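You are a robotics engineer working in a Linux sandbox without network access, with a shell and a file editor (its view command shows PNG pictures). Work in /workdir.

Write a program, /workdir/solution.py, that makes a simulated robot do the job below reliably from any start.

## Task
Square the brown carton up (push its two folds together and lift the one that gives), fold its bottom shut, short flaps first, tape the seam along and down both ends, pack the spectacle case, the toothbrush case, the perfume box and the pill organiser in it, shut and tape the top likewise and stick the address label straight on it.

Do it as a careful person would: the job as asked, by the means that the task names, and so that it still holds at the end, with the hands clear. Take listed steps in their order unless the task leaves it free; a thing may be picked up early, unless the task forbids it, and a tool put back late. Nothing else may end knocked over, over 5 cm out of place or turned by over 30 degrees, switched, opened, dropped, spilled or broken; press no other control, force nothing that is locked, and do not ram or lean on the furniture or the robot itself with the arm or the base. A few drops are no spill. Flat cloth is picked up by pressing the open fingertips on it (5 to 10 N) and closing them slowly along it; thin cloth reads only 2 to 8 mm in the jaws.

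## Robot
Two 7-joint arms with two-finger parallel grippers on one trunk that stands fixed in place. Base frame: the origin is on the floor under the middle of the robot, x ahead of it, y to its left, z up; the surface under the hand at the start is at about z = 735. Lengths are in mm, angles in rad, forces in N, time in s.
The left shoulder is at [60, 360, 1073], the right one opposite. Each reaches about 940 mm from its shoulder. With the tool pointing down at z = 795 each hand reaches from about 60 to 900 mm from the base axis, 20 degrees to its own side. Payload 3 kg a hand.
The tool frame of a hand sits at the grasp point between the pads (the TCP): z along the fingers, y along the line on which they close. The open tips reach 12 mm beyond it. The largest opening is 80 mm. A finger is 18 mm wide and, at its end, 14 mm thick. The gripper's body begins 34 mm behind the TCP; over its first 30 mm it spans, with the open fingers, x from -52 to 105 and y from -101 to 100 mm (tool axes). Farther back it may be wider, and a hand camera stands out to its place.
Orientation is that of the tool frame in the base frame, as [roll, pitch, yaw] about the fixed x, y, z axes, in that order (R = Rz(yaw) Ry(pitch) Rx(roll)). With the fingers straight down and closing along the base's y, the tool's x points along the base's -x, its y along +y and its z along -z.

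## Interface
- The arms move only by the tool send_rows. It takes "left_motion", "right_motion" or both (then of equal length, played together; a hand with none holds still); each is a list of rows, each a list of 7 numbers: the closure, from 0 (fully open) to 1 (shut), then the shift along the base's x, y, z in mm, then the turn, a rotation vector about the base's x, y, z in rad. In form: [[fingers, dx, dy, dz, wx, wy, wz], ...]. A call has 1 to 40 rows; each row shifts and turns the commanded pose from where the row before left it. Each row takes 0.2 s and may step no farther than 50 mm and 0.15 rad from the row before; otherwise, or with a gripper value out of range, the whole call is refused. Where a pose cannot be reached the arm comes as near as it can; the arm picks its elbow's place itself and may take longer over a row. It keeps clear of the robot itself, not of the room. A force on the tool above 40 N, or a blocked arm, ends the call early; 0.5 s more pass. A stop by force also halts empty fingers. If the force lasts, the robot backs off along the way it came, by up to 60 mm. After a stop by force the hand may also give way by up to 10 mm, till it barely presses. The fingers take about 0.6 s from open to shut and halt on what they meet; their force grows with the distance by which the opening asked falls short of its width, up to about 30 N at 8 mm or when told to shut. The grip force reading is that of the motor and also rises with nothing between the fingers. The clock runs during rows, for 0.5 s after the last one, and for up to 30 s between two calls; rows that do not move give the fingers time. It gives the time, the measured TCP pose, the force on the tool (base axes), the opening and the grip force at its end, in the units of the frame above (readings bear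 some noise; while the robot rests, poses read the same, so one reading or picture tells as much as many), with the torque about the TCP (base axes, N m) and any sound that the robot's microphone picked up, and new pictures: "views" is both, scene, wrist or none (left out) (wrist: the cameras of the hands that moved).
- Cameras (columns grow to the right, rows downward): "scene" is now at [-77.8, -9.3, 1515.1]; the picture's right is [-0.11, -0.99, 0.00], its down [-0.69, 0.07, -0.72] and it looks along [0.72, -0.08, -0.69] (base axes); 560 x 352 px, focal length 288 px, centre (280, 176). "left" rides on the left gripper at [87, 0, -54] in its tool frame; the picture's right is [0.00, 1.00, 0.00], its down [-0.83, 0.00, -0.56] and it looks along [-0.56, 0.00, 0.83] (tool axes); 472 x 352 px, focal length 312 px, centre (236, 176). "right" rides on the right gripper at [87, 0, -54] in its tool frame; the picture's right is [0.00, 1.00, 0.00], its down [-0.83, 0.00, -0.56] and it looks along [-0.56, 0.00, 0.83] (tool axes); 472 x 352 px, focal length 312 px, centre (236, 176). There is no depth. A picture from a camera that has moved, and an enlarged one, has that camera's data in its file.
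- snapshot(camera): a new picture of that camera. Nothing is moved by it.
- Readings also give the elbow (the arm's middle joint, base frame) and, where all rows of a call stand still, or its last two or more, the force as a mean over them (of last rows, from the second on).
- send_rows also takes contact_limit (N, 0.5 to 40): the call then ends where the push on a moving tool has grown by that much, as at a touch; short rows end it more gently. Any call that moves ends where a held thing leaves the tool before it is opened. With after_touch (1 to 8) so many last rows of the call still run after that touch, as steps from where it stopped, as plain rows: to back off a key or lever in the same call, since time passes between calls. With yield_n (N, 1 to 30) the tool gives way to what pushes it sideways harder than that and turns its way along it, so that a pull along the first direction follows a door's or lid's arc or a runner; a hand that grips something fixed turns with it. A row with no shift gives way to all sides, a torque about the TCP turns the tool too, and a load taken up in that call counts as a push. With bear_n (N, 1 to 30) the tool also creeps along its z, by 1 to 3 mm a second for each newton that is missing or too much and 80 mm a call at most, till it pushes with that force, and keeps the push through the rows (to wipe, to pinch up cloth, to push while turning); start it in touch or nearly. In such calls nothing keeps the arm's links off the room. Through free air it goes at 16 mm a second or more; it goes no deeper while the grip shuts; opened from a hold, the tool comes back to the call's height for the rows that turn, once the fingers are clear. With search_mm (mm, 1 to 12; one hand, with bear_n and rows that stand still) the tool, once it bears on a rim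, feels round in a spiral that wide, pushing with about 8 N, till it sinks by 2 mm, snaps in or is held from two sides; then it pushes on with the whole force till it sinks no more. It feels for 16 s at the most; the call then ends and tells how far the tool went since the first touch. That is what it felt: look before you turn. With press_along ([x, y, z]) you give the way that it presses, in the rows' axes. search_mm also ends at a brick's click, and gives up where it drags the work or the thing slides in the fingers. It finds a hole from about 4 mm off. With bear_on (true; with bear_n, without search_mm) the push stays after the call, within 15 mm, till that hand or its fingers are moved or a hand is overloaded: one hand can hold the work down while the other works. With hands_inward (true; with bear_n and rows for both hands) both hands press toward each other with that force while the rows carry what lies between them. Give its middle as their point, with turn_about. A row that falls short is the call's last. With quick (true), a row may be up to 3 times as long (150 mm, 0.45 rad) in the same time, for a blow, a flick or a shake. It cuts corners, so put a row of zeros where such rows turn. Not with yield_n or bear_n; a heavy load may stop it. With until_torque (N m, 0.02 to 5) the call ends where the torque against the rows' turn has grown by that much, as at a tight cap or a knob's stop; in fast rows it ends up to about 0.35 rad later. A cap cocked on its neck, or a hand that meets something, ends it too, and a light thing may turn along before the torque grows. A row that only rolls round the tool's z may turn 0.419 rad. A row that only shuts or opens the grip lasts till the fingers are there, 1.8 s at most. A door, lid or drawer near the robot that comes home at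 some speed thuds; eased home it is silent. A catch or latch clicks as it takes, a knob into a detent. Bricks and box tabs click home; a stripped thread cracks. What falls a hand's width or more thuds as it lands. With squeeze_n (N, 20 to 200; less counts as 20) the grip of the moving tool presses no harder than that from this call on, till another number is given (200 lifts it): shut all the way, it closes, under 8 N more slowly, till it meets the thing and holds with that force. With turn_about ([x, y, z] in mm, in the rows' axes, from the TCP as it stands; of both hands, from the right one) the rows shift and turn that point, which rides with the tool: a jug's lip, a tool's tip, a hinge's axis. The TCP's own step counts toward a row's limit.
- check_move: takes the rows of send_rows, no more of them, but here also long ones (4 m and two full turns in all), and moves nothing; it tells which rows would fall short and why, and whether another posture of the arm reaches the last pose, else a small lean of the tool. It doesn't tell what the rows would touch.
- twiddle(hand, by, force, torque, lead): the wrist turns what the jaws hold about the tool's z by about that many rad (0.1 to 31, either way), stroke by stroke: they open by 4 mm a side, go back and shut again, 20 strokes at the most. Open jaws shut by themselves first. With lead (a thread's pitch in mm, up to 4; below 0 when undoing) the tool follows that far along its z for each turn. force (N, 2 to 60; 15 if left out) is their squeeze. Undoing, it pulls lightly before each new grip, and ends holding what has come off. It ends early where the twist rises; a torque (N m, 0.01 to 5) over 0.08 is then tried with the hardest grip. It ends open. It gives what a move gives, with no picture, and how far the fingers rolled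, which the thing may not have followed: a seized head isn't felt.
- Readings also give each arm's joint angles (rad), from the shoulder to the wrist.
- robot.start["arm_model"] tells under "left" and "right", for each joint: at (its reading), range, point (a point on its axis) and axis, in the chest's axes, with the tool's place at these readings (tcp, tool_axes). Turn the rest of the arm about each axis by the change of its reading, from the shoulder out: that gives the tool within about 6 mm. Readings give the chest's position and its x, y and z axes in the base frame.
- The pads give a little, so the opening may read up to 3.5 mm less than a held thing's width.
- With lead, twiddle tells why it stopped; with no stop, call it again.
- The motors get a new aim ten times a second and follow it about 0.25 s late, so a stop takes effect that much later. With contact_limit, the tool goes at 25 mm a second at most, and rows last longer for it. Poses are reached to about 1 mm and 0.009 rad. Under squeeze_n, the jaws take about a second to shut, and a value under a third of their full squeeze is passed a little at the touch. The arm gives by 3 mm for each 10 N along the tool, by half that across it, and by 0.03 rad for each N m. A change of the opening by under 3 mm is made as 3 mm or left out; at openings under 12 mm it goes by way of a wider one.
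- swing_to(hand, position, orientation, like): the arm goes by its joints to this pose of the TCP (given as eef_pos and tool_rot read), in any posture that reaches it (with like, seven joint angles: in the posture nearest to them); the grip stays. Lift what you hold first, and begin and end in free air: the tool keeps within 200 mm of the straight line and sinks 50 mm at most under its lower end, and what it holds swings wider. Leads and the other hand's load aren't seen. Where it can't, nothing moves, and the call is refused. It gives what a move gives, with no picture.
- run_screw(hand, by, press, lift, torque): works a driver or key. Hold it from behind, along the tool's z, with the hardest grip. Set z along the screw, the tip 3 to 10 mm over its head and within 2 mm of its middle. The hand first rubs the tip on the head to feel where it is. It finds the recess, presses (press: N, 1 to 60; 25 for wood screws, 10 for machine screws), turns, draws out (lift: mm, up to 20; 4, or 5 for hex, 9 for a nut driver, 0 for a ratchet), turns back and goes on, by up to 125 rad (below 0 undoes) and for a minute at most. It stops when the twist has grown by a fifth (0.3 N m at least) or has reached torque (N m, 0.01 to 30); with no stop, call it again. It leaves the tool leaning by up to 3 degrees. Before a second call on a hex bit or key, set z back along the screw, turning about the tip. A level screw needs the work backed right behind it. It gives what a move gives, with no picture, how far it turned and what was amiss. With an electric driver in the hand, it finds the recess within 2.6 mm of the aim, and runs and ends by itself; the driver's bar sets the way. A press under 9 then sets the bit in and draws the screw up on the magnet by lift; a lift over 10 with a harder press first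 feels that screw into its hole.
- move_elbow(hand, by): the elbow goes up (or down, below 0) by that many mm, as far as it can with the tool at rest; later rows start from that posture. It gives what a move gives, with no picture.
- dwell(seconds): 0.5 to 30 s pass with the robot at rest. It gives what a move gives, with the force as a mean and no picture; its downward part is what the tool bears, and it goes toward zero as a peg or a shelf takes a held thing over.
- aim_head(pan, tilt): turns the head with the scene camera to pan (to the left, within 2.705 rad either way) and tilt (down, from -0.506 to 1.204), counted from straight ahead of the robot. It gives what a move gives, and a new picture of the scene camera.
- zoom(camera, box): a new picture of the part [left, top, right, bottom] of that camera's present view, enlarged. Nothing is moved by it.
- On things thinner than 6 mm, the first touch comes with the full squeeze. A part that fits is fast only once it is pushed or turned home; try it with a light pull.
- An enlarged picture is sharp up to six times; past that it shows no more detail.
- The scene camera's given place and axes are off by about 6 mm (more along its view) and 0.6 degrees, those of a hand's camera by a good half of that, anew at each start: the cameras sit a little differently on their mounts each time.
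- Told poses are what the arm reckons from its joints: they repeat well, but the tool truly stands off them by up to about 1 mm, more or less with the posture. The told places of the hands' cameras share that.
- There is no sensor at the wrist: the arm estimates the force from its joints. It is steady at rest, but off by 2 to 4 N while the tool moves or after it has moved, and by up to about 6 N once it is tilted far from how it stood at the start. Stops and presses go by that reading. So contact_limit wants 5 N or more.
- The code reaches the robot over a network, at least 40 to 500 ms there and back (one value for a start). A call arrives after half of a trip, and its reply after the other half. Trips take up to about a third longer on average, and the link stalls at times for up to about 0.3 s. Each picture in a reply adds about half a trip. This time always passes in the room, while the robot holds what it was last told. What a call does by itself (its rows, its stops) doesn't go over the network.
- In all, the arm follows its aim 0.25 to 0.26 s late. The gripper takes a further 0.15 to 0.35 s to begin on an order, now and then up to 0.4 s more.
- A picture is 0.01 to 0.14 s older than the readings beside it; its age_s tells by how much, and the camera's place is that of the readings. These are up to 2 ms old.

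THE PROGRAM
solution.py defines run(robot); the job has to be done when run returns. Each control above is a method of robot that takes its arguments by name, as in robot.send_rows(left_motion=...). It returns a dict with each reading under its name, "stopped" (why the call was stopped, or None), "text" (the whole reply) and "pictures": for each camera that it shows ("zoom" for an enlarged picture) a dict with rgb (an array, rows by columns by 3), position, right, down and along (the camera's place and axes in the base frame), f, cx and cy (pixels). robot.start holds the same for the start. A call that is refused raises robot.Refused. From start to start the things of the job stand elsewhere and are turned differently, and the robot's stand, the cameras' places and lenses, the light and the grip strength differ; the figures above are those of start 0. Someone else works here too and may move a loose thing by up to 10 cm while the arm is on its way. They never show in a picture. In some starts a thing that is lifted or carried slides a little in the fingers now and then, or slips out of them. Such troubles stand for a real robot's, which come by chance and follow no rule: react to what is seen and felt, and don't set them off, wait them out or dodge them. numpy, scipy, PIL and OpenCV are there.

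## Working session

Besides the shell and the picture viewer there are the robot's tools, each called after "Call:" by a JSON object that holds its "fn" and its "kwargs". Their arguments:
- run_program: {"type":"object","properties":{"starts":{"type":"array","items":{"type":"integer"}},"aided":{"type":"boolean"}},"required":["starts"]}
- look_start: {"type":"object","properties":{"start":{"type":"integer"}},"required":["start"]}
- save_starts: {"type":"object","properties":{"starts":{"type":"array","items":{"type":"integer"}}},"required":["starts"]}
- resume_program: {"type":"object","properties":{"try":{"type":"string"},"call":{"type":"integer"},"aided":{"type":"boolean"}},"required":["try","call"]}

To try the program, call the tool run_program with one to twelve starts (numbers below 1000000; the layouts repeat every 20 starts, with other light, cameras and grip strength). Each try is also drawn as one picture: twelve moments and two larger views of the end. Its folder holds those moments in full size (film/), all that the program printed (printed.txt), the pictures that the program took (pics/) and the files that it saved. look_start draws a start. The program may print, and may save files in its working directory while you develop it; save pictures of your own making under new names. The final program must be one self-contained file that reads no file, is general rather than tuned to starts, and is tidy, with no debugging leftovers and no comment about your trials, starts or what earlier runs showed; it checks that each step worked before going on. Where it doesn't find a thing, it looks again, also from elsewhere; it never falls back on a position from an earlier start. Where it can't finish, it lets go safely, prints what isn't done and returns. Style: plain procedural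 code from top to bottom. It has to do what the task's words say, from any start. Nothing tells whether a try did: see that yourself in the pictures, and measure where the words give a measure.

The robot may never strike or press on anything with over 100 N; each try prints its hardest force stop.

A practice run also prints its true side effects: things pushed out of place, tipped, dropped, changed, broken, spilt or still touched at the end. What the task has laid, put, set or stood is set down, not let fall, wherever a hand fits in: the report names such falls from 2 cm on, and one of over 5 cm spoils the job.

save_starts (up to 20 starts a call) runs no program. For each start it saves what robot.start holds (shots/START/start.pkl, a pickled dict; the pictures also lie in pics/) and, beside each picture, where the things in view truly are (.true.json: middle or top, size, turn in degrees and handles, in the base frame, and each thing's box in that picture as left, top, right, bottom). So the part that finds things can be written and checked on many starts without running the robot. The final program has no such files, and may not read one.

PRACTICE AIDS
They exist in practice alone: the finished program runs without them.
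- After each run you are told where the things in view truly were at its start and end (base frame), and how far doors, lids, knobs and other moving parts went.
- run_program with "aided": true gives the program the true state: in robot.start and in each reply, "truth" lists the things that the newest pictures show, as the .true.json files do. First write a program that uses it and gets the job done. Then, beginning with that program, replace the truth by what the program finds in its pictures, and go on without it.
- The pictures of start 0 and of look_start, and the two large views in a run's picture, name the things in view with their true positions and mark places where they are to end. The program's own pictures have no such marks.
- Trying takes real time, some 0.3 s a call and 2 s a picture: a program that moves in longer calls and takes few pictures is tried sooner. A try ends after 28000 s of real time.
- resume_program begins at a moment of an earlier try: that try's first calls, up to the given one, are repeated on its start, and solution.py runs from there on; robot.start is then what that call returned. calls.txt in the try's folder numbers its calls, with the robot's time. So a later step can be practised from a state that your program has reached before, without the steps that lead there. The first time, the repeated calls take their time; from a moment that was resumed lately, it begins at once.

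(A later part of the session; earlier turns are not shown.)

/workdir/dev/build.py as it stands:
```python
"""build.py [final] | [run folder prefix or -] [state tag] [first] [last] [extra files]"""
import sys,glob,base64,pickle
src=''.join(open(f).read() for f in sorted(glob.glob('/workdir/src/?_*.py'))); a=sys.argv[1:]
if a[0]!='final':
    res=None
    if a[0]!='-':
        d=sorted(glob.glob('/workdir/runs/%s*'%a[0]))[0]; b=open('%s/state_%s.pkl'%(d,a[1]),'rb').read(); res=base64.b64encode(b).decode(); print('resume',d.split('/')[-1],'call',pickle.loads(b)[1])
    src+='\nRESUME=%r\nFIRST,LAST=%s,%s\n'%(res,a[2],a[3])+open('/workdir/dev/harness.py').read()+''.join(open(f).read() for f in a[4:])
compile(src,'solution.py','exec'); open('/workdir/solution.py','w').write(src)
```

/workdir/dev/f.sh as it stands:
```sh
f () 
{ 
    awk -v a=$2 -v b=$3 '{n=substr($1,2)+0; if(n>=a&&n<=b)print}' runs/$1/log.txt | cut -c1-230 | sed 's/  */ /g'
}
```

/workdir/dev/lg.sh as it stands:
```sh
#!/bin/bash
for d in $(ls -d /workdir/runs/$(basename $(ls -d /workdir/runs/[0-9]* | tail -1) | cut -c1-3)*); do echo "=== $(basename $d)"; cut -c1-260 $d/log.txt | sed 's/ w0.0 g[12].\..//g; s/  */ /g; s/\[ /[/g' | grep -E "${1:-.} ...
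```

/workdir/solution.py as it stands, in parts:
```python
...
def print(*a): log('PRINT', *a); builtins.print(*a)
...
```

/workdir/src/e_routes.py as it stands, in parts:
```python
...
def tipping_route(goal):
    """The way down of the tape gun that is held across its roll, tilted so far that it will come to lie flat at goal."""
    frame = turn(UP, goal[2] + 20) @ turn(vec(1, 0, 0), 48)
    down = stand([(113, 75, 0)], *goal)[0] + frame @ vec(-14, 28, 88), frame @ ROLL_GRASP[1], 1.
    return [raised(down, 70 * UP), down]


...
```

```bash
cd /workdir && cat dev/harness.py dev/g5.py
```

```text
# ---- dev harness
import pickle, base64, builtins, traceback, time
from PIL import Image
np.set_printoptions(precision=1, suppress=True, linewidth=200)
TR = {}; N = [0]
def log(*a):
    with open('log.txt', 'a') as f: builtins.print('[%d]' % N[0], *a, file=f)
_call = call
def extra():
    return ' | '.join(l for l in S['text'].split('\n') if not any(l.startswith(k) for k in('time_s','left_','right_','chest','head pan','pictures','stops so')) and 'joints allow' not in l).replace('the force on the tool changed by as much as was asked','touch').replace("; the commanded pose now lies on the row's line, as far along as the tool got",'')[:170]
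def call(name, **k):
    N[0] += 1
    r = _call(name, **k); t = r.get('truth')
    if t:
        t = t['things'] if isinstance(t, dict) else t
        TR.update({x['name']: x for x in t}); S['seen'] = [x['name'] for x in t]
    if name in ('send_rows', 'swing_to') and (r.get('stopped') or 'reach' in r['text'] or 'thud' in r['text'] or 'crack' in r['text']): log('  ', name, extra())
    return r
def show(tag=''):
    log(tag, *['%s p%s F%s w%s g%s' % (h[0], np.array(S[h+'_eef_pos']), np.array(S[h+'_contact_force']), S[h+'_width'], S[h+'_grasp_force']) for h in HANDS], extra())
def true_place(name):
    try:
        if name in ITEMS: t = TR[name]; return vec(*t['centre'][:2], t['yaw'])
        if name == 'tape gun': t = TR['red tape gun']; return vec(*t['handles'][0][:2], t['yaw'])
        if name == 'label': t = TR['address label']; return vec(*t['centre'][:2], t['yaw'] + 90)
        c = TR['brown carton']
        if name == 'flat carton': return vec(*(vec(*c['centre'][:2]) + 85 * heading(c['yaw'])[0][:2]), c['yaw'] + 90)
        return vec(*(vec(*c['centre']) - (1 if c['centre'][2] < 830 else -1) * 86.75 * np.cross(UP, heading(c['yaw'])[0]))[:2], c['yaw'])
    except KeyError: return None
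def err(name, p):
    t = true_place(name)
    return '' if t is None else 'err %s' % vec(*(p - t)[:2], wrap(p[2] - t[2]))
def true_flaps():
    k = 't' if S['upright'] else 'b'
    return ' '.join(n.split()[2][:2] + '=%g' % t['now'] for n, t in sorted(TR.items()) if 'now' in t and n in S.get('seen', ()) and n.split()[3][0] == k)
def save(view, name, boxes=None, colour=None):
    im = view['rgb'].copy()
    if colour: m = mask(view, colour).astype(np.uint8); im[(m - cv2.erode(m, np.ones((3, 3), np.uint8))) > 0] = (0, 255, 255); im[view['hidden']] //= 2
    if boxes is not None: s = silhouette(view, boxes); im[(s - cv2.erode(s, np.ones((3, 3), np.uint8))) > 0] = (255, 0, 0)
    Image.fromarray(im).save(name + '.png')
_fit = fit
def fit(model, guess, spread, colour, views, *a):
    v, m = _fit(model, guess, spread, colour, views, *a); S['fit'] = (v, m)
    S.setdefault('fits', []).append(round(float(m), 2))
    for i, view in enumerate(views[:3]): save(view, 'f%03d_%d' % (N[0], i), model(*v), colour)
    if len(a) > 1 or len(guess) > 3 or len(views) > 1: pickle.dump(dict(views=[{k: x for k, x in w.items() if k not in COLOURS} for w in views], S=state(), TR=dict(TR), guess=guess), open('f%03d.pkl' % N[0], 'wb'))
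    return v, m
_locate = locate
def locate(name, *hands):
    S['fits'] = []; p = _locate(name, *hands); log(name, hands or '', p, err(name, p), sorted(set(S['fits']))[:-4:-1], *([S['upset'], S['fit'][0][3:], '%.1f' % S['lift'], TR.get('red tape gun', {}).get('tilt')] if name == 'tape gun' else ['ON SIDE'] if name in ITEMS and S['size'][name] != ITEMS[name][0] else [])); return p
_measure = measure_carton
def measure_carton(flaps, *hands):
    S['fits'] = []
    try: return _measure(flaps, *hands)
    finally: v = S['fit'][0]; log('carton', v, err('carton', v[:3]), S['fits'], true_flaps())
_hub = hub
def hub():
    h = _hub(); t = TR.get('red tape gun'); o = ''
    if t and 'red tape gun' in S['seen']:
        p, R = pose('right'); G = GRASPS['taping'][1] @ R.T; H = G @ (vec(*t['handles'][0]) - p); D = G @ (vec(*t['centre']) - t['handles'][0]); o = 'true tcp %s dir %s' % (-H, D)
    b = S.get('hub', h); log('hub', h.sum(), '%.3f' % ((h ^ b).sum() / max((h | b).sum(), 1)), o, 'grip', S['right_grasp_force'], 'F', S['right_contact_force']); return h
_ml = measure_label
def measure_label():
    S['fits'] = []
    try: return _ml()
    finally: t = TR.get('address label', {}); log('label on', S['fit'][0], err('label', S['fit'][0]), S['fits'], t.get('tilt'), t.get('foot_top_z'))
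_plan = plan
def plan(hand, routes, *a, **k):
    r = _plan(hand, routes, *a, **k)
    if r[0] > 25 and S.get('verbose'): log('   plan', hand, '%.1f' % r[0], r[1])
    return r
def print(*a): log('PRINT', *a); builtins.print(*a)
_contrast = contrast
def contrast(*a):
    r = _contrast(*a); S.setdefault('contrasts', []).extend(r); return r
_taped = taped
def taped():
    r = _taped(); c = np.array(S.pop('contrasts')); log('taped', r, '%.2f' % c.min() if r and c.min() > .2 else (100 * c).astype(int).tolist()); return r
_inside = lies_inside
def lies_inside(name, place):
    r = _inside(name, place); log('inside', name, r); return r
_press = press_roller
def press_roller(*a):
    n = N[0]; w = S['right_width']; r = _press(*a); log('press %.1f in %d' % (r @ a[1], N[0] - n), 'width', w, S['right_width'], 'F', S['right_contact_force']); return r
_move = move
def move(routes, *a, **k):
    r = _move(routes, *a, **k)
    for h in routes:
        miss = S[h + '_eef_pos'] - S['aim'][h][0]
        if np.linalg.norm(miss) > 9: log('   MISS', h, miss, 'F', S[h + '_contact_force'], S[h + '_joint angles'])
    if S.get('verbose'): show(' '.join('%s=%g' % (n.split()[2][:2], t['now']) for n, t in TR.items() if 'wall' in n and n in S['seen']))
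    return r
_mw = mind_wall
def mind_wall(hand, path):
    g = (distance(arm_balls(hand, path), room_boxes()) - ARM_RADII).min()
    if g < 8: log('   WALL', hand, '%.0f' % g)
    _mw(hand, path)
def state():
    return {k: ({a: b for a, b in v.items() if a in ('position', 'axes', 'f', 'cx', 'cy', 'camera')} | {'rgb': v['rgb'].shape} if k == 'head' else v) for k, v in S.items() if k not in ('upset', 'robot', 'pictures', 'truth', 'text', 'fit', 'fits')}
def mark(tag):
    pickle.dump((state(), N[0]), open('state_%s.pkl' % tag, 'wb')); log('== mark', tag, 't=%d' % S['time_s'])
def restore(robot):
    begin(robot)
    if RESUME:
        s, N[0] = pickle.loads(base64.b64decode(RESUME)); S.update(s); S['head']['rgb'] = np.zeros(S['head']['rgb'], np.uint8); S['text'] = ''
def run(robot):
    restore(robot)
    try:
        for i, step in list(enumerate(STEPS))[FIRST:LAST]:
            log('##', step[0]); attempt(*step[2:], tries=step[1]); mark(i + 1)
        if 'extra_step' in globals(): extra_step()
    except Exception as e: log('FAILED',repr(e),[(f.name,f.lineno) for f in traceback.extract_tb(e.__traceback__)][1:]); show()

_grip = grip
def grip(hand, closure, **k):
    w = _grip(hand, closure, **k)
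    if closure == 1: log('grip', w, S['right_eef_pos'])
    return w
_ss = swing_straight
class Dropped(Exception): pass
def swing_straight(hand, q, *a):
    if 'drop' in S:
        f = S['drop']; S['drop'] -= 1
        if f <= 1:
            del S['drop']; _ss(hand, joints(hand) + max(f, .1) * (q - joints(hand))); raise Dropped
    _ss(hand, q, *a)
def extra_step():
    rng = np.random.default_rng(int(abs(S['place']['spectacle case'][1] * 100)))
    slide_flat(S['place']['flat carton'] + vec(-10, 150, 0))
    for k in range(4):
        upright = bool(rng.integers(2)); S['upright'] = upright; place = closing_site()
        attempt(take_gun)
        f = S['drop'] = rng.uniform(.7, 4.8)
        try: enter('right', [[way for ways in taping_routes(place, upright).values() for way in ways]], like=TAPING_POSTURE)
        except (Dropped, RuntimeError): pass
        S.pop('drop', 0); S['held'] = {}; grip('right', .4); shift('right', -40 * S['aim']['right'][1][:, 2] + 60 * UP); rest('right'); log('DROP %.2f' % f, upright); save(zoom_view(vec(820, -330), 760, 400), 'drop%d' % k); mark('d%d' % k)
        attempt(lay_gun_down, hands=["right"], tries=2); rest('right'); log('BACK')
```

```bash
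cd /workdir && sed -i "s/frame @ ROLL_GRASP\[1\]/frame @ GRASPS['roll'][1]/" src/e_routes.py && python3 dev/build.py final && (python3 -m pyflakes solution.py || python3 - <<'E'
import ast,builtins
t=ast.parse(open('solution.py').read())
defs=set(dir(builtins))
for n in ast.walk(t):
    if isinstance(n,(ast.FunctionDef,)): defs.add(n.name)
    if isinstance(n,ast.arg): defs.add(n.arg)
    if isinstance(n,ast.Name) and isinstance(n.ctx,ast.Store): defs.add(n.id)
    if isinstance(n,ast.alias): defs.add(n.asname or n.name)
    if isinstance(n,ast.ExceptHandler) and n.name: defs.add(n.name)
used={n.id for n in ast.walk(t) if isinstance(n,ast.Name) and isinstance(n.ctx,ast.Load)}
print('undefined',used-defs); print('unused',defs-used-set(dir(builtins)))
E
); python3 dev/build.py - - 0 17; df -h /workdir | tail -1; du -sh runs
```

```text
undefined set()
unused {'run', '_'}
/dev/vda        252G  7.3G   74G   9% /
5.8G	runs
python3.13: No module named pyflakes
```

Call:
{"fn": "run_program", "kwargs": {"starts": [69,75,79,51,80,81,82,83,84,85,86,87], "aided": true}}

```text
start 69: the program ran to its end; ended at 126 s after 65 calls; force stops 0; side effects: none; picture: runs/129_start69/film.png
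truly, at the start (base frame, mm): spectacle case middle [595.0, 297.0, 752.0], turned -89.0 degrees; brown carton inside top [692.0, 53.0, 823.0], turned -90.0 degrees; toothbrush case middle [692.0, -372.0, 748.0], turned -92.0 degrees; perfume box middle [735.0, 301.0, 753.0], turned 102.0 degrees; pill organiser middle [617.0, -357.0, 746.0], turned -93.0 degrees; address label middle [837.0, 313.0, 810.0], turned -90.0 degrees; brown carton back bottom flap middle [643.0, -117.0, 747.0], turned to 0.0 degrees (shut 90.0, open 0.0); brown carton back wall middle [737.0, -117.0, 747.0], turned to 178.0 degrees (shut 90.0, open 0.0); brown carton back top flap middle [831.0, -117.0, 747.0], turned to 0.0 degrees (shut 90.0, open 0.0); brown carton front bottom flap middle [643.0, 53.0, 737.0], turned to 0.0 degrees (shut 90.0, open 0.0); brown carton left bottom flap middle [647.0, 88.0, 744.0], turned to 0.0 degrees (shut 90.0, open 0.0); brown carton left wall middle [737.0, 88.0, 744.0], turned to 2.0 degrees (shut 90.0, open 0.0); red tape gun middle [846.0, -396.0, 764.0], turned -80.0 degrees; brown carton front top flap middle [831.0, 53.0, 737.0], turned to 0.0 degrees (shut 90.0, open 0.0)
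truly, at the end (base frame, mm): brown carton middle [634.0, 38.0, 845.0], turned -83.0 degrees; spectacle case middle [595.0, 297.0, 752.0], turned -89.0 degrees; brown carton inside top [678.0, 43.0, 758.0], turned -83.0 degrees; toothbrush case middle [692.0, -372.0, 748.0], turned -92.0 degrees; perfume box middle [735.0, 301.0, 753.0], turned 102.0 degrees; pill organiser middle [617.0, -357.0, 746.0], turned -93.0 degrees; address label middle [837.0, 313.0, 810.0], turned -90.0 degrees
truly, parts that move: brown carton back bottom flap turns from 90 (shut) to 0 (open) degrees: 0 at the start, 0 to 0 on the way, 0 at the end; brown carton back wall turns from 90 (shut) to 0 (open) degrees: 178 at the start, 52.8 to 178 on the way, 142.1 at the end; brown carton back top flap turns from 90 (shut) to 0 (open) degrees: 0 at the start, 0 to 0.1 on the way, 0.1 at the end; brown carton front bottom flap turns from 90 (shut) to 0 (open) degrees: 0 at the start, 0 to 0 on the way, 0 at the end; brown carton left bottom flap turns from 90 (shut) to 0 (open) degrees: 0 at the start, 0 to 0.2 on the way, 0.2 at the end; brown carton left wall turns from 90 (shut) to 0 (open) degrees: 2 at the start, 2 to 127.2 on the way, 37.9 at the end; brown carton front top flap turns from 90 (shut) to 0 (open) degrees: 0 at the start, 0 to 1.3 on the way, 1.3 at the end; brown carton left top flap turns from 90 (shut) to 0 (open) degrees: 0 at the start, 0 to 0 on the way, -0 at the end
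Trying again, because the carton does not stand as it should

start 75: the program ran to its end; ended at 1470 s after 656 calls; force stops 0; side effects: none; picture: runs/129_start75/film.png
truly, at the start (base frame, mm): brown carton middle [744.0, -39.0, 737.0], turned -85.0 degrees; spectacle case middle [770.0, 271.0, 752.0], turned 172.0 degrees; brown carton inside top [699.0, -43.0, 823.0], turned -85.0 degrees; toothbrush case middle [809.0, -458.0, 748.0], turned -89.0 degrees; perfume box middle [840.0, 164.0, 753.0], turned 66.0 degrees; pill organiser middle [714.0, -547.0, 746.0], turned -65.0 degrees; address label middle [947.0, 223.0, 810.0], turned -72.0 degrees; brown carton back bottom flap middle [665.0, -216.0, 747.0], turned to 0.0 degrees (shut 90.0, open 0.0); brown carton right bottom flap middle [672.0, -251.0, 740.0], turned to -0.0 degrees (shut 90.0, open 0.0); brown carton front bottom flap middle [650.0, -47.0, 737.0], turned to 0.0 degrees (shut 90.0, open 0.0); brown carton left bottom flap middle [651.0, -12.0, 744.0], turned to 0.0 degrees (shut 90.0, open 0.0); brown carton back wall middle [759.0, -208.0, 747.0], turned to 178.0 degrees (shut 90.0, open 0.0); brown carton left wall middle [741.0, -4.0, 744.0], turned to 2.0 degrees (shut 90.0, open 0.0); brown carton left top flap middle [830.0, 4.0, 744.0], turned to 0.0 degrees (shut 90.0, open 0.0); brown carton back top flap middle [852.0, -200.0, 747.0], turned to 0.0 degrees (shut 90.0, open 0.0); brown carton front top flap middle [837.0, -31.0, 737.0], turned to 0.0 degrees (shut 90.0, open 0.0)
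truly, at the end (base frame, mm): brown carton middle [789.0, -5.0, 787.0], turned -50.0 degrees; address label middle [688.0, -87.0, 840.0], turned -141.0 degrees
truly, parts that move: brown carton back bottom flap turns from 90 (shut) to 0 (open) degrees: 0 at the start, -0.1 to 90.3 on the way, 90 at the end; brown carton right bottom flap turns from 90 (shut) to 0 (open) degrees: -0 at the start, -0 to 92 on the way, 89.7 at the end; brown carton front bottom flap turns from 90 (shut) to 0 (open) degrees: 0 at the start, -0.8 to 90.3 on the way, 90 at the end; brown carton left bottom flap turns from 90 (shut) to 0 (open) degrees: 0 at the start, 0 to 97.2 on the way, 89.7 at the end; brown carton back wall turns from 90 (shut) to 0 (open) degrees: 178 at the start, 50.7 to 178 on the way, 90.3 at the end; brown carton left wall turns from 90 (shut) to 0 (open) degrees: 2 at the start, 2 to 129.3 on the way, 89.7 at the end; brown carton left top flap turns from 90 (shut) to 0 (open) degrees: 0 at the start, 0 to 94.6 on the way, 89.9 at the end; brown carton back top flap turns from 90 (shut) to 0 (open) degrees: 0 at the start, -71.1 to 90.3 on the way, 90.2 at the end

start 79: the program ran to its end; ended at 1150 s after 564 calls; force stops 0; side effects: none; picture: runs/129_start79/film.png
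truly, at the start (base frame, mm): brown carton middle [722.0, -76.0, 737.0], turned -96.0 degrees; spectacle case middle [617.0, 146.0, 752.0], turned -92.0 degrees; brown carton inside top [678.0, -71.0, 823.0], turned -96.0 degrees; toothbrush case middle [732.0, -461.0, 748.0], turned -107.0 degrees; perfume box middle [752.0, 290.0, 753.0], turned -64.0 degrees; pill organiser middle [619.0, -421.0, 746.0], turned 76.0 degrees; address label middle [878.0, 208.0, 810.0], turned -106.0 degrees; brown carton back bottom flap middle [612.0, -235.0, 747.0], turned to 0.0 degrees (shut 90.0, open 0.0); brown carton back wall middle [705.0, -245.0, 747.0], turned to 178.0 degrees (shut 90.0, open 0.0); brown carton left bottom flap middle [637.0, -32.0, 744.0], turned to 0.0 degrees (shut 90.0, open 0.0); brown carton front bottom flap middle [629.0, -66.0, 737.0], turned to 0.0 degrees (shut 90.0, open 0.0); brown carton left wall middle [726.0, -41.0, 744.0], turned to 2.0 degrees (shut 90.0, open 0.0); brown carton back top flap middle [799.0, -254.0, 747.0], turned to 0.0 degrees (shut 90.0, open 0.0); brown carton left top flap middle [815.0, -50.0, 744.0], turned to 0.0 degrees (shut 90.0, open 0.0); label feeder middle [903.0, 201.0, 772.0], turned -106.0 degrees; brown carton front top flap middle [816.0, -85.0, 737.0], turned to 0.0 degrees (shut 90.0, open 0.0)
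truly, at the end (base frame, mm): brown carton middle [757.0, -48.0, 787.0], turned -53.0 degrees; address label middle [652.0, -126.0, 840.0], turned -143.0 degrees
truly, parts that move: brown carton back bottom flap turns from 90 (shut) to 0 (open) degrees: 0 at the start, -0.5 to 90.3 on the way, 90 at the end; brown carton back wall turns from 90 (shut) to 0 (open) degrees: 178 at the start, 50.8 to 178 on the way, 90.1 at the end; brown carton left bottom flap turns from 90 (shut) to 0 (open) degrees: 0 at the start, 0 to 99.4 on the way, 89.7 at the end; brown carton front bottom flap turns from 90 (shut) to 0 (open) degrees: 0 at the start, -1.4 to 90.3 on the way, 90 at the end; brown carton left wall turns from 90 (shut) to 0 (open) degrees: 2 at the start, 2 to 129.2 on the way, 89.9 at the end; brown carton back top flap turns from 90 (shut) to 0 (open) degrees: 0 at the start, -71.3 to 90.3 on the way, 90.1 at the end; brown carton left top flap turns from 90 (shut) to 0 (open) degrees: 0 at the start, 0 to 94.8 on the way, 89.9 at the end; brown carton front top flap turns from 90 (shut) to 0 (open) degrees: 0 at the start, -68.3 to 90.3 on the way, 90.1 at the end
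Trying again, because a move was stopped: stopped in row 4 (left hand): the held thing left the tool; the commanded pose is now the measured one

start 51: the program ran to its end; ended at 1005 s after 542 calls; force stops 1, the hardest at 40 N; side effects: none; picture: runs/129_start51/film.png
truly, at the start (base frame, mm): brown carton middle [681.0, 51.0, 737.0], turned -87.0 degrees; spectacle case middle [734.0, 364.0, 752.0], turned 178.0 degrees; brown carton inside top [637.0, 49.0, 823.0], turned -87.0 degrees; toothbrush case middle [699.0, -358.0, 748.0], turned -94.0 degrees; perfume box middle [700.0, 249.0, 753.0], turned -137.0 degrees; pill organiser middle [641.0, -369.0, 746.0], turned -93.0 degrees; address label middle [870.0, 265.0, 810.0], turned -78.0 degrees; brown carton back bottom flap middle [597.0, -124.0, 747.0], turned to 0.0 degrees (shut 90.0, open 0.0); brown carton back wall middle [691.0, -118.0, 747.0], turned to 178.0 degrees (shut 90.0, open 0.0); brown carton back top flap middle [785.0, -113.0, 747.0], turned to 0.0 degrees (shut 90.0, open 0.0); brown carton front bottom flap middle [588.0, 46.0, 737.0], turned to 0.0 degrees (shut 90.0, open 0.0); brown carton left bottom flap middle [589.0, 81.0, 744.0], turned to 0.0 degrees (shut 90.0, open 0.0); brown carton left wall middle [679.0, 86.0, 744.0], turned to 2.0 degrees (shut 90.0, open 0.0); brown carton left top flap middle [769.0, 92.0, 744.0], turned to 0.0 degrees (shut 90.0, open 0.0); red tape gun middle [817.0, -394.0, 764.0], turned -89.0 degrees; label feeder middle [895.0, 270.0, 772.0], turned -78.0 degrees
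truly, at the end (base frame, mm): brown carton middle [753.0, 29.0, 787.0], turned -50.0 degrees; address label middle [652.0, -55.0, 840.0], turned -140.0 degrees
truly, parts that move: brown carton back bottom flap turns from 90 (shut) to 0 (open) degrees: 0 at the start, -0.1 to 90.3 on the way, 90 at the end; brown carton back wall turns from 90 (shut) to 0 (open) degrees: 178 at the start, 50.7 to 178 on the way, 90.2 at the end; brown carton back top flap turns from 90 (shut) to 0 (open) degrees: 0 at the start, -71.1 to 90.3 on the way, 90.2 at the end; brown carton front bottom flap turns from 90 (shut) to 0 (open) degrees: 0 at the start, -1.5 to 90.3 on the way, 90 at the end; brown carton left bottom flap turns from 90 (shut) to 0 (open) degrees: 0 at the start, 0 to 98.7 on the way, 89.7 at the end; brown carton left wall turns from 90 (shut) to 0 (open) degrees: 2 at the start, 2 to 129.3 on the way, 89.8 at the end; brown carton left top flap turns from 90 (shut) to 0 (open) degrees: 0 at the start, -0.2 to 97.1 on the way, 89.9 at the end; brown carton front top flap turns from 90 (shut) to 0 (open) degrees: 0 at the start, -71.3 to 90.3 on the way, 90.2 at the end
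Trying again, because a move was stopped: stopped in row 3 (right hand): the force on the tool passed its limit at 40 N (the readings are from after the stop); the commanded pose is now the measured one

start 80: the program ran to its end; ended at 1182 s after 551 calls; force stops 0; side effects: none; picture: runs/129_start80/film.png
truly, at the start (base frame, mm): brown carton middle [703.0, -30.0, 737.0], turned -99.0 degrees; spectacle case middle [616.0, 215.0, 752.0], turned -89.0 degrees; brown carton inside top [659.0, -24.0, 823.0], turned -99.0 degrees; toothbrush case middle [669.0, -424.0, 748.0], turned -88.0 degrees; perfume box middle [706.0, 298.0, 753.0], turned -166.0 degrees; pill organiser middle [606.0, -430.0, 746.0], turned 81.0 degrees; address label middle [848.0, 165.0, 810.0], turned -89.0 degrees; brown carton back bottom flap middle [585.0, -184.0, 747.0], turned to 0.0 degrees (shut 90.0, open 0.0); brown carton back wall middle [678.0, -198.0, 747.0], turned to 178.0 degrees (shut 90.0, open 0.0); brown carton front bottom flap middle [610.0, -16.0, 737.0], turned to 0.0 degrees (shut 90.0, open 0.0); brown carton left bottom flap middle [619.0, 18.0, 744.0], turned to 0.0 degrees (shut 90.0, open 0.0); brown carton back top flap middle [770.0, -212.0, 747.0], turned to 0.0 degrees (shut 90.0, open 0.0); label feeder middle [874.0, 165.0, 772.0], turned -89.0 degrees; brown carton left wall middle [708.0, 4.0, 744.0], turned to 2.0 degrees (shut 90.0, open 0.0); brown carton front top flap middle [796.0, -44.0, 737.0], turned to 0.0 degrees (shut 90.0, open 0.0); brown carton left top flap middle [797.0, -9.0, 744.0], turned to 0.0 degrees (shut 90.0, open 0.0)
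truly, at the end (base frame, mm): brown carton middle [755.0, -50.0, 787.0], turned -53.0 degrees; address label middle [650.0, -130.0, 840.0], turned -143.0 degrees
truly, parts that move: brown carton back bottom flap turns from 90 (shut) to 0 (open) degrees: 0 at the start, -0.3 to 90.3 on the way, 90 at the end; brown carton back wall turns from 90 (shut) to 0 (open) degrees: 178 at the start, 51 to 178 on the way, 90.2 at the end; brown carton front bottom flap turns from 90 (shut) to 0 (open) degrees: 0 at the start, -1.4 to 90.3 on the way, 90 at the end; brown carton left bottom flap turns from 90 (shut) to 0 (open) degrees: 0 at the start, 0 to 98.1 on the way, 89.7 at the end; brown carton back top flap turns from 90 (shut) to 0 (open) degrees: 0 at the start, -69.4 to 90.3 on the way, 90.2 at the end; brown carton left wall turns from 90 (shut) to 0 (open) degrees: 2 at the start, 2 to 129 on the way, 89.8 at the end; brown carton front top flap turns from 90 (shut) to 0 (open) degrees: 0 at the start, -70.2 to 90.3 on the way, 90.2 at the end; brown carton left top flap turns from 90 (shut) to 0 (open) degrees: 0 at the start, 0 to 94.4 on the way, 89.9 at the end
Trying again, because a move was stopped: stopped in row 5 (right hand): the held thing left the tool; the commanded pose is now the measured one
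Trying again, because a swing was stopped: stopped (right hand): the held thing left the tool; the commanded pose is now the measured one

start 81: the program ran to its end; ended at 1112 s after 511 calls; force stops 0; side effects: none; picture: runs/129_start81/film.png
truly, at the start (base frame, mm): brown carton middle [689.0, 52.0, 737.0], turned -82.0 degrees; spectacle case middle [638.0, 292.0, 752.0], turned -79.0 degrees; brown carton inside top [645.0, 46.0, 823.0], turned -82.0 degrees; toothbrush case middle [706.0, -333.0, 748.0], turned -93.0 degrees; perfume box middle [745.0, 278.0, 753.0], turned 81.0 degrees; pill organiser middle [620.0, -339.0, 746.0], turned 113.0 degrees; address label middle [872.0, 321.0, 810.0], turned -108.0 degrees; brown carton back bottom flap middle [619.0, -129.0, 747.0], turned to 0.0 degrees (shut 90.0, open 0.0); brown carton back wall middle [712.0, -116.0, 747.0], turned to 178.0 degrees (shut 90.0, open 0.0); brown carton back top flap middle [805.0, -103.0, 747.0], turned to 0.0 degrees (shut 90.0, open 0.0); brown carton front bottom flap middle [596.0, 39.0, 737.0], turned to 0.0 degrees (shut 90.0, open 0.0); brown carton left bottom flap middle [595.0, 74.0, 744.0], turned to 0.0 degrees (shut 90.0, open 0.0); brown carton left wall middle [684.0, 87.0, 744.0], turned to 2.0 degrees (shut 90.0, open 0.0); brown carton front top flap middle [782.0, 65.0, 737.0], turned to 0.0 degrees (shut 90.0, open 0.0); red tape gun middle [830.0, -394.0, 764.0], turned -89.0 degrees; brown carton left top flap middle [773.0, 99.0, 744.0], turned to 0.0 degrees (shut 90.0, open 0.0)
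truly, at the end (base frame, mm): brown carton middle [758.0, 27.0, 787.0], turned -51.0 degrees; address label middle [658.0, -57.0, 840.0], turned -141.0 degrees
truly, parts that move: brown carton back bottom flap turns from 90 (shut) to 0 (open) degrees: 0 at the start, -0.6 to 90.3 on the way, 90 at the end; brown carton back wall turns from 90 (shut) to 0 (open) degrees: 178 at the start, 50.3 to 178 on the way, 90.2 at the end; brown carton back top flap turns from 90 (shut) to 0 (open) degrees: 0 at the start, -70.1 to 90.3 on the way, 90.2 at the end; brown carton front bottom flap turns from 90 (shut) to 0 (open) degrees: 0 at the start, -1.4 to 90.3 on the way, 90 at the end; brown carton left bottom flap turns from 90 (shut) to 0 (open) degrees: 0 at the start, 0 to 98.1 on the way, 89.7 at the end; brown carton left wall turns from 90 (shut) to 0 (open) degrees: 2 at the start, 2 to 129.7 on the way, 89.8 at the end; brown carton front top flap turns from 90 (shut) to 0 (open) degrees: 0 at the start, -70.3 to 90.3 on the way, 90.2 at the end; brown carton left top flap turns from 90 (shut) to 0 (open) degrees: 0 at the start, -0.3 to 96.3 on the way, 89.9 at the end

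start 82: the program ran to its end; ended at 1085 s after 549 calls; force stops 1, the hardest at 40 N; side effects: none; picture: runs/129_start82/film.png
truly, at the start (base frame, mm): brown carton middle [698.0, 14.0, 737.0], turned -77.0 degrees; spectacle case middle [678.0, 262.0, 752.0], turned -82.0 degrees; brown carton inside top [655.0, 3.0, 823.0], turned -77.0 degrees; toothbrush case middle [794.0, -379.0, 748.0], turned -77.0 degrees; perfume box middle [797.0, 283.0, 753.0], turned 127.0 degrees; pill organiser middle [706.0, -405.0, 746.0], turned 109.0 degrees; address label middle [898.0, 250.0, 810.0], turned -89.0 degrees; brown carton back bottom flap middle [646.0, -173.0, 747.0], turned to 0.0 degrees (shut 90.0, open 0.0); brown carton back wall middle [737.0, -152.0, 747.0], turned to 178.0 degrees (shut 90.0, open 0.0); brown carton left bottom flap middle [603.0, 27.0, 744.0], turned to 0.0 degrees (shut 90.0, open 0.0); brown carton left wall middle [690.0, 48.0, 744.0], turned to 2.0 degrees (shut 90.0, open 0.0); brown carton front bottom flap middle [607.0, -8.0, 737.0], turned to 0.0 degrees (shut 90.0, open 0.0); brown carton left top flap middle [778.0, 68.0, 744.0], turned to 0.0 degrees (shut 90.0, open 0.0); brown carton back top flap middle [829.0, -130.0, 747.0], turned to 0.0 degrees (shut 90.0, open 0.0); brown carton front top flap middle [790.0, 35.0, 737.0], turned to 0.0 degrees (shut 90.0, open 0.0); label feeder middle [924.0, 250.0, 772.0], turned -89.0 degrees
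truly, at the end (base frame, mm): brown carton middle [753.0, -27.0, 787.0], turned -53.0 degrees; address label middle [649.0, -106.0, 840.0], turned -143.0 degrees
truly, parts that move: brown carton back bottom flap turns from 90 (shut) to 0 (open) degrees: 0 at the start, -2.7 to 90.3 on the way, 90 at the end; brown carton back wall turns from 90 (shut) to 0 (open) degrees: 178 at the start, 50.4 to 178 on the way, 90.2 at the end; brown carton left bottom flap turns from 90 (shut) to 0 (open) degrees: 0 at the start, 0 to 98.2 on the way, 89.7 at the end; brown carton left wall turns from 90 (shut) to 0 (open) degrees: 2 at the start, 2 to 129.6 on the way, 89.8 at the end; brown carton front bottom flap turns from 90 (shut) to 0 (open) degrees: 0 at the start, -1.5 to 90.3 on the way, 90 at the end; brown carton left top flap turns from 90 (shut) to 0 (open) degrees: 0 at the start, 0 to 95.6 on the way, 89.9 at the end; brown carton back top flap turns from 90 (shut) to 0 (open) degrees: 0 at the start, -71.2 to 90.3 on the way, 90.2 at the end; brown carton front top flap turns from 90 (shut) to 0 (open) degrees: 0 at the start, -72.9 to 90.3 on the way, 90.2 at the end
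Trying again, because a move was stopped: stopped in row 3 (right hand): the force on the tool passed its limit at 40 N (the readings are from after the stop); the commanded pose is now the measured one

start 83: the program ran to its end; ended at 1005 s after 504 calls; force stops 0; side effects: none; picture: runs/129_start83/film.png
truly, at the start (base frame, mm): brown carton middle [737.0, 53.0, 737.0], turned -90.0 degrees; spectacle case middle [622.0, 313.0, 752.0], turned -88.0 degrees; brown carton inside top [692.0, 53.0, 823.0], turned -90.0 degrees; toothbrush case middle [692.0, -372.0, 748.0], turned -92.0 degrees; perfume box middle [723.0, 221.0, 753.0], turned -14.0 degrees; pill organiser middle [617.0, -357.0, 746.0], turned -93.0 degrees; address label middle [837.0, 313.0, 810.0], turned -90.0 degrees; brown carton back bottom flap middle [643.0, -117.0, 747.0], turned to 0.0 degrees (shut 90.0, open 0.0); brown carton back wall middle [737.0, -117.0, 747.0], turned to 178.0 degrees (shut 90.0, open 0.0); brown carton left bottom flap middle [647.0, 88.0, 744.0], turned to 0.0 degrees (shut 90.0, open 0.0); brown carton front bottom flap middle [643.0, 53.0, 737.0], turned to 0.0 degrees (shut 90.0, open 0.0); brown carton back top flap middle [831.0, -117.0, 747.0], turned to 0.0 degrees (shut 90.0, open 0.0); brown carton left wall middle [737.0, 88.0, 744.0], turned to 2.0 degrees (shut 90.0, open 0.0); label feeder middle [863.0, 313.0, 772.0], turned -90.0 degrees; brown carton front top flap middle [831.0, 53.0, 737.0], turned to 0.0 degrees (shut 90.0, open 0.0); red tape gun middle [846.0, -396.0, 764.0], turned -80.0 degrees
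truly, at the end (base frame, mm): brown carton middle [757.0, 34.0, 787.0], turned -50.0 degrees; address label middle [654.0, -50.0, 840.0], turned -141.0 degrees
truly, parts that move: brown carton back bottom flap turns from 90 (shut) to 0 (open) degrees: 0 at the start, -0.2 to 90.3 on the way, 90 at the end; brown carton back wall turns from 90 (shut) to 0 (open) degrees: 178 at the start, 51 to 178 on the way, 90.1 at the end; brown carton left bottom flap turns from 90 (shut) to 0 (open) degrees: 0 at the start, 0 to 98.7 on the way, 89.7 at the end; brown carton front bottom flap turns from 90 (shut) to 0 (open) degrees: 0 at the start, -1.5 to 90.3 on the way, 90 at the end; brown carton back top flap turns from 90 (shut) to 0 (open) degrees: 0 at the start, -70.5 to 90.3 on the way, 90.2 at the end; brown carton left wall turns from 90 (shut) to 0 (open) degrees: 2 at the start, 2 to 129 on the way, 89.9 at the end; brown carton front top flap turns from 90 (shut) to 0 (open) degrees: 0 at the start, -70.3 to 90.3 on the way, 90.2 at the end; brown carton left top flap turns from 90 (shut) to 0 (open) degrees: 0 at the start, -0.4 to 94.8 on the way, 89.9 at the end

start 84: the program ran to its end; ended at 1141 s after 502 calls; force stops 0; side effects: none; picture: runs/129_start84/film.png
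truly, at the start (base frame, mm): brown carton middle [705.0, 61.0, 737.0], turned -91.0 degrees; spectacle case middle [610.0, 357.0, 752.0], turned -79.0 degrees; brown carton inside top [660.0, 62.0, 823.0], turned -91.0 degrees; toothbrush case middle [692.0, -372.0, 748.0], turned -92.0 degrees; perfume box middle [723.0, 288.0, 753.0], turned -150.0 degrees; pill organiser middle [628.0, -419.0, 746.0], turned -95.0 degrees; address label middle [882.0, 314.0, 810.0], turned -84.0 degrees; brown carton left bottom flap middle [616.0, 98.0, 744.0], turned to 0.0 degrees (shut 90.0, open 0.0); brown carton back bottom flap middle [607.0, -107.0, 747.0], turned to 0.0 degrees (shut 90.0, open 0.0); brown carton front bottom flap middle [611.0, 63.0, 737.0], turned to 0.0 degrees (shut 90.0, open 0.0); brown carton left wall middle [706.0, 96.0, 744.0], turned to 2.0 degrees (shut 90.0, open 0.0); brown carton back wall middle [701.0, -109.0, 747.0], turned to 178.0 degrees (shut 90.0, open 0.0); brown carton left top flap middle [796.0, 94.0, 744.0], turned to 0.0 degrees (shut 90.0, open 0.0); brown carton front top flap middle [799.0, 59.0, 737.0], turned to 0.0 degrees (shut 90.0, open 0.0); brown carton back top flap middle [795.0, -111.0, 747.0], turned to 0.0 degrees (shut 90.0, open 0.0)
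truly, at the end (base frame, mm): brown carton middle [756.0, 21.0, 787.0], turned -50.0 degrees; address label middle [660.0, -70.0, 840.0], turned -139.0 degrees
truly, parts that move: brown carton left bottom flap turns from 90 (shut) to 0 (open) degrees: 0 at the start, 0 to 97.8 on the way, 89.7 at the end; brown carton back bottom flap turns from 90 (shut) to 0 (open) degrees: 0 at the start, -0.8 to 90.3 on the way, 90 at the end; brown carton front bottom flap turns from 90 (shut) to 0 (open) degrees: 0 at the start, -1.2 to 90.3 on the way, 90 at the end; brown carton left wall turns from 90 (shut) to 0 (open) degrees: 2 at the start, 2 to 129.1 on the way, 90 at the end; brown carton back wall turns from 90 (shut) to 0 (open) degrees: 178 at the start, 50.9 to 178 on the way, 90 at the end; brown carton left top flap turns from 90 (shut) to 0 (open) degrees: 0 at the start, -0.2 to 95.8 on the way, 89.9 at the end; brown carton front top flap turns from 90 (shut) to 0 (open) degrees: 0 at the start, -68.3 to 90.3 on the way, 90.2 at the end; brown carton back top flap turns from 90 (shut) to 0 (open) degrees: 0 at the start, -70.5 to 90.3 on the way, 90.2 at the end
Trying again, because a move was stopped: stopped in row 5 (right hand): the held thing left the tool; the commanded pose is now the measured one

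start 85: the program ran to its end; ended at 1297 s after 539 calls; force stops 0; side effects: none; picture: runs/129_start85/film.png
truly, at the start (base frame, mm): brown carton middle [659.0, 58.0, 737.0], turned -89.0 degrees; spectacle case middle [626.0, 357.0, 752.0], turned -88.0 degrees; brown carton inside top [614.0, 57.0, 823.0], turned -89.0 degrees; toothbrush case middle [686.0, -412.0, 748.0], turned 80.0 degrees; perfume box middle [719.0, 303.0, 753.0], turned -91.0 degrees; pill organiser middle [605.0, -299.0, 746.0], turned -81.0 degrees; address label middle [820.0, 357.0, 810.0], turned -109.0 degrees; brown carton back bottom flap middle [569.0, -114.0, 747.0], turned to 0.0 degrees (shut 90.0, open 0.0); brown carton back wall middle [663.0, -111.0, 747.0], turned to 178.0 degrees (shut 90.0, open 0.0); brown carton left bottom flap middle [568.0, 92.0, 744.0], turned to 0.0 degrees (shut 90.0, open 0.0); brown carton front bottom flap middle [565.0, 56.0, 737.0], turned to 0.0 degrees (shut 90.0, open 0.0); brown carton left wall middle [658.0, 93.0, 744.0], turned to 2.0 degrees (shut 90.0, open 0.0); brown carton back top flap middle [756.0, -109.0, 747.0], turned to 0.0 degrees (shut 90.0, open 0.0); brown carton left top flap middle [748.0, 95.0, 744.0], turned to 0.0 degrees (shut 90.0, open 0.0); brown carton front top flap middle [753.0, 60.0, 737.0], turned to 0.0 degrees (shut 90.0, open 0.0); label feeder middle [844.0, 349.0, 772.0], turned -109.0 degrees
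truly, at the end (base frame, mm): brown carton middle [757.0, 21.0, 787.0], turned -50.0 degrees; address label middle [657.0, -63.0, 840.0], turned -140.0 degrees
truly, parts that move: brown carton back bottom flap turns from 90 (shut) to 0 (open) degrees: 0 at the start, -0.1 to 90.3 on the way, 90 at the end; brown carton back wall turns from 90 (shut) to 0 (open) degrees: 178 at the start, 50.6 to 178 on the way, 90 at the end; brown carton left bottom flap turns from 90 (shut) to 0 (open) degrees: 0 at the start, 0 to 96.9 on the way, 89.7 at the end; brown carton front bottom flap turns from 90 (shut) to 0 (open) degrees: 0 at the start, -1.4 to 90.3 on the way, 90 at the end; brown carton left wall turns from 90 (shut) to 0 (open) degrees: 2 at the start, 2 to 129.4 on the way, 90 at the end; brown carton back top flap turns from 90 (shut) to 0 (open) degrees: 0 at the start, -69.7 to 90.3 on the way, 90.2 at the end; brown carton left top flap turns from 90 (shut) to 0 (open) degrees: 0 at the start, -0.2 to 94.8 on the way, 89.9 at the end; brown carton front top flap turns from 90 (shut) to 0 (open) degrees: 0 at the start, -68.9 to 90.3 on the way, 90.2 at the end

start 86: the program ran to its end; ended at 1226 s after 514 calls; force stops 0; side effects: none; picture: runs/129_start86/film.png
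truly, at the start (base frame, mm): spectacle case middle [710.0, 220.0, 752.0], turned -112.0 degrees; brown carton inside top [658.0, -24.0, 823.0], turned -76.0 degrees; toothbrush case middle [742.0, -467.0, 748.0], turned -99.0 degrees; perfume box middle [781.0, 355.0, 753.0], turned -163.0 degrees; pill organiser middle [658.0, -460.0, 746.0], turned 71.0 degrees; address label middle [888.0, 249.0, 810.0], turned -80.0 degrees; brown carton back bottom flap middle [652.0, -200.0, 747.0], turned to 0.0 degrees (shut 90.0, open 0.0); brown carton back wall middle [743.0, -178.0, 747.0], turned to 178.0 degrees (shut 90.0, open 0.0); brown carton front bottom flap middle [611.0, -36.0, 737.0], turned to 0.0 degrees (shut 90.0, open 0.0); brown carton left bottom flap middle [606.0, -1.0, 744.0], turned to 0.0 degrees (shut 90.0, open 0.0); brown carton back top flap middle [834.0, -155.0, 747.0], turned to 0.0 degrees (shut 90.0, open 0.0)
truly, at the end (base frame, mm): brown carton middle [759.0, -36.0, 787.0], turned -52.0 degrees; address label middle [654.0, -118.0, 840.0], turned -142.0 degrees
truly, parts that move: brown carton back bottom flap turns from 90 (shut) to 0 (open) degrees: 0 at the start, -0.8 to 90.3 on the way, 90 at the end; brown carton back wall turns from 90 (shut) to 0 (open) degrees: 178 at the start, 50.3 to 178 on the way, 90.2 at the end; brown carton front bottom flap turns from 90 (shut) to 0 (open) degrees: 0 at the start, -1.4 to 90.3 on the way, 90 at the end; brown carton left bottom flap turns from 90 (shut) to 0 (open) degrees: 0 at the start, 0 to 97.7 on the way, 89.7 at the end; brown carton back top flap turns from 90 (shut) to 0 (open) degrees: 0 at the start, -69.6 to 90.3 on the way, 90.2 at the end; brown carton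 left top flap turns from 90 (shut) to 0 (open) degrees: 0 at the start, 0 to 95.8 on the way, 89.9 at the end; brown carton left wall turns from 90 (shut) to 0 (open) degrees: 2 at the start, 2 to 129.7 on the way, 89.8 at the end; brown carton front top flap turns from 90 (shut) to 0 (open) degrees: 0 at the start, -71.6 to 90.3 on the way, 90.2 at the end

start 87: the program ran to its end; ended at 1083 s after 515 calls; force stops 0; side effects: none; picture: runs/129_start87/film.png
truly, at the start (base frame, mm): brown carton middle [737.0, -47.0, 737.0], turned -90.0 degrees; spectacle case middle [641.0, 293.0, 752.0], turned -9.0 degrees; brown carton inside top [692.0, -47.0, 823.0], turned -90.0 degrees; toothbrush case middle [705.0, -534.0, 748.0], turned -80.0 degrees; perfume box middle [734.0, 127.0, 753.0], turned 114.0 degrees; pill organiser middle [622.0, -515.0, 746.0], turned -107.0 degrees; address label middle [837.0, 213.0, 810.0], turned -90.0 degrees; brown carton back bottom flap middle [643.0, -217.0, 747.0], turned to 0.0 degrees (shut 90.0, open 0.0); brown carton right bottom flap middle [647.0, -252.0, 740.0], turned to -0.0 degrees (shut 90.0, open 0.0); label feeder middle [863.0, 213.0, 772.0], turned -90.0 degrees; brown carton left bottom flap middle [647.0, -12.0, 744.0], turned to 0.0 degrees (shut 90.0, open 0.0); brown carton left wall middle [737.0, -12.0, 744.0], turned to 2.0 degrees (shut 90.0, open 0.0); brown carton back wall middle [737.0, -217.0, 747.0], turned to 178.0 degrees (shut 90.0, open 0.0); brown carton front bottom flap middle [643.0, -47.0, 737.0], turned to 0.0 degrees (shut 90.0, open 0.0); brown carton left top flap middle [827.0, -12.0, 744.0], turned to 0.0 degrees (shut 90.0, open 0.0); brown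 carton front top flap middle [831.0, -47.0, 737.0], turned to 0.0 degrees (shut 90.0, open 0.0)
truly, at the end (base frame, mm): brown carton middle [756.0, -49.0, 787.0], turned -54.0 degrees; address label middle [648.0, -126.0, 840.0], turned -144.0 degrees
truly, parts that move: brown carton back bottom flap turns from 90 (shut) to 0 (open) degrees: 0 at the start, -0.8 to 90.3 on the way, 90 at the end; brown carton right bottom flap turns from 90 (shut) to 0 (open) degrees: -0 at the start, -0 to 93.3 on the way, 89.7 at the end; brown carton left bottom flap turns from 90 (shut) to 0 (open) degrees: 0 at the start, 0 to 99.2 on the way, 89.7 at the end; brown carton left wall turns from 90 (shut) to 0 (open) degrees: 2 at the start, 2 to 128.3 on the way, 89.8 at the end; brown carton back wall turns from 90 (shut) to 0 (open) degrees: 178 at the start, 51.7 to 178 on the way, 90.2 at the end; brown carton front bottom flap turns from 90 (shut) to 0 (open) degrees: 0 at the start, -1.4 to 90.3 on the way, 90 at the end; brown carton left top flap turns from 90 (shut) to 0 (open) degrees: 0 at the start, 0 to 97.1 on the way, 89.9 at the end; brown carton front top flap turns from 90 (shut) to 0 (open) degrees: 0 at the start, -68.4 to 90.3 on the way, 90.2 at the end
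```

```bash
cd /workdir; dev/lg.sh 'FAIL|PRINT|taped F|heard|mark 17|thud|WALL|40 N' | cut -c1-220; . dev/f.sh; f 129_start69 25 70
```

```text
=== 129_start51
[229] send_rows stopped in row 3 (right hand): the force on the tool passed its limit at 40 N (the readings are from after the stop); the commanded pose is now the measured one
[229] PRINT Trying again, because a move was stopped: stopped in row 3 (right hand): the force on the tool passed its limit at 40 N (the readings are from after the stop); the commanded pose is now the measured one
[542] == mark 17 t=1004
=== 129_start69
[61] PRINT Trying again, because the carton does not stand as it should
[65] FAILED RuntimeError('the carton does not stand as it should') [('attempt', 962), ('bend_square', 1326), ('drag', 1356), ('measure_carton', 1899), ('measure_carton', 1102)]
=== 129_start75
[222] taped False [82, 82, 84, 79, 81, 82, 77, 78, 78, 79, 80, 77, 79, 79, 81, 80, 78, 77, 80, 79, 79, 79, 80, 55, 53, 55, 58, -1, 0, 0, 0]
[656] == mark 17 t=1468
=== 129_start79
[260] send_rows heard: thud | stopped in row 4 (left hand): the held thing left the tool; the commanded pose is now the measured one
[260] PRINT Trying again, because a move was stopped: stopped in row 4 (left hand): the held thing left the tool; the commanded pose is now the measured one
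[564] == mark 17 t=1149
=== 129_start80
[45] PRINT Trying again, because a move was stopped: stopped in row 5 (right hand): the held thing left the tool; the commanded pose is now the measured one
[199] PRINT Trying again, because a swing was stopped: stopped (right hand): the held thing left the tool; the commanded pose is now the measured one
[551] == mark 17 t=1181
=== 129_start81
[511] == mark 17 t=1110
=== 129_start82
[223] send_rows stopped in row 3 (right hand): the force on the tool passed its limit at 40 N (the readings are from after the stop); the commanded pose is now the measured one
[223] PRINT Trying again, because a move was stopped: stopped in row 3 (right hand): the force on the tool passed its limit at 40 N (the readings are from after the stop); the commanded pose is now the measured one
[549] == mark 17 t=1083
=== 129_start83
[504] == mark 17 t=1003
=== 129_start84
[120] PRINT Trying again, because a move was stopped: stopped in row 5 (right hand): the held thing left the tool; the commanded pose is now the measured one
[502] == mark 17 t=1139
=== 129_start85
[539] == mark 17 t=1295
=== 129_start86
[514] == mark 17 t=1224
=== 129_start87
[515] == mark 17 t=1081
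[26] spectacle case [594.8 299.4 91. ] err [-0.2 2.4 -0. ] [0.95, 0.81]
[28] perfume box [736.4 302.5 -79. ] err [ 1.4 1.5 -1. ] [1.0]
[30] toothbrush case [ 688.6 -371.6 87.4] err [-3.4 0.4 -0.6] [1.0, 0.97]
[32] pill organiser [ 613.8 -356.9 86.5] err [-3.2 0.1 -0.5] [1.0, 0.89]
[34] tape gun [ 810.1 -306.1 -79.9] err [-2.9 0.9 0.1] [0.81, 0.74, 0.27] None [] 0.0 0
[36] label [838.3 313.6 -0.1] err [ 1.3 0.6 -0.1] [1.0]
[36] == mark 1 t=38
[36] ## open the carton
[37] flat carton [736. -31.8 -0.5] err [-1. 0.2 -0.5] [0.99]
[44] flat carton ('left', 'right') [735.8 -31.9 -0.4] err [-1.2 0.1 -0.4] [0.92]
[59] == mark 2 t=118
[59] ## square the carton up
[61] carton [466.5 -9.9 32.9 -0.6 0.3 9.5 1.8 26.6] err [-253.6 -58.5 -64.1] [0.38, 0.28] 
[61] PRINT Trying again, because the carton does not stand as it should
[65] carton [463.9 -6.5 30.8 -5.4 0.1 9.3 0. 24.5] err [-256.2 -55.1 -66.2] [0.34, 0.28] 
[65] FAILED RuntimeError('the carton does not stand as it should') [('attempt', 962), ('bend_square', 1326), ('drag', 1356), ('measure_carton', 1899), ('measure_carton', 1102)]
[65] l p[ 433.6 360.1 1329.6] F[ 1.7 -1.6 -1.1] w44.0 g0.0 r p[ 433.5 -360.6 1329.7] F[-0.4 0.2 0.9] w44.0 g0.0 2.98 times; it has an f, cx and cy of its own
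```

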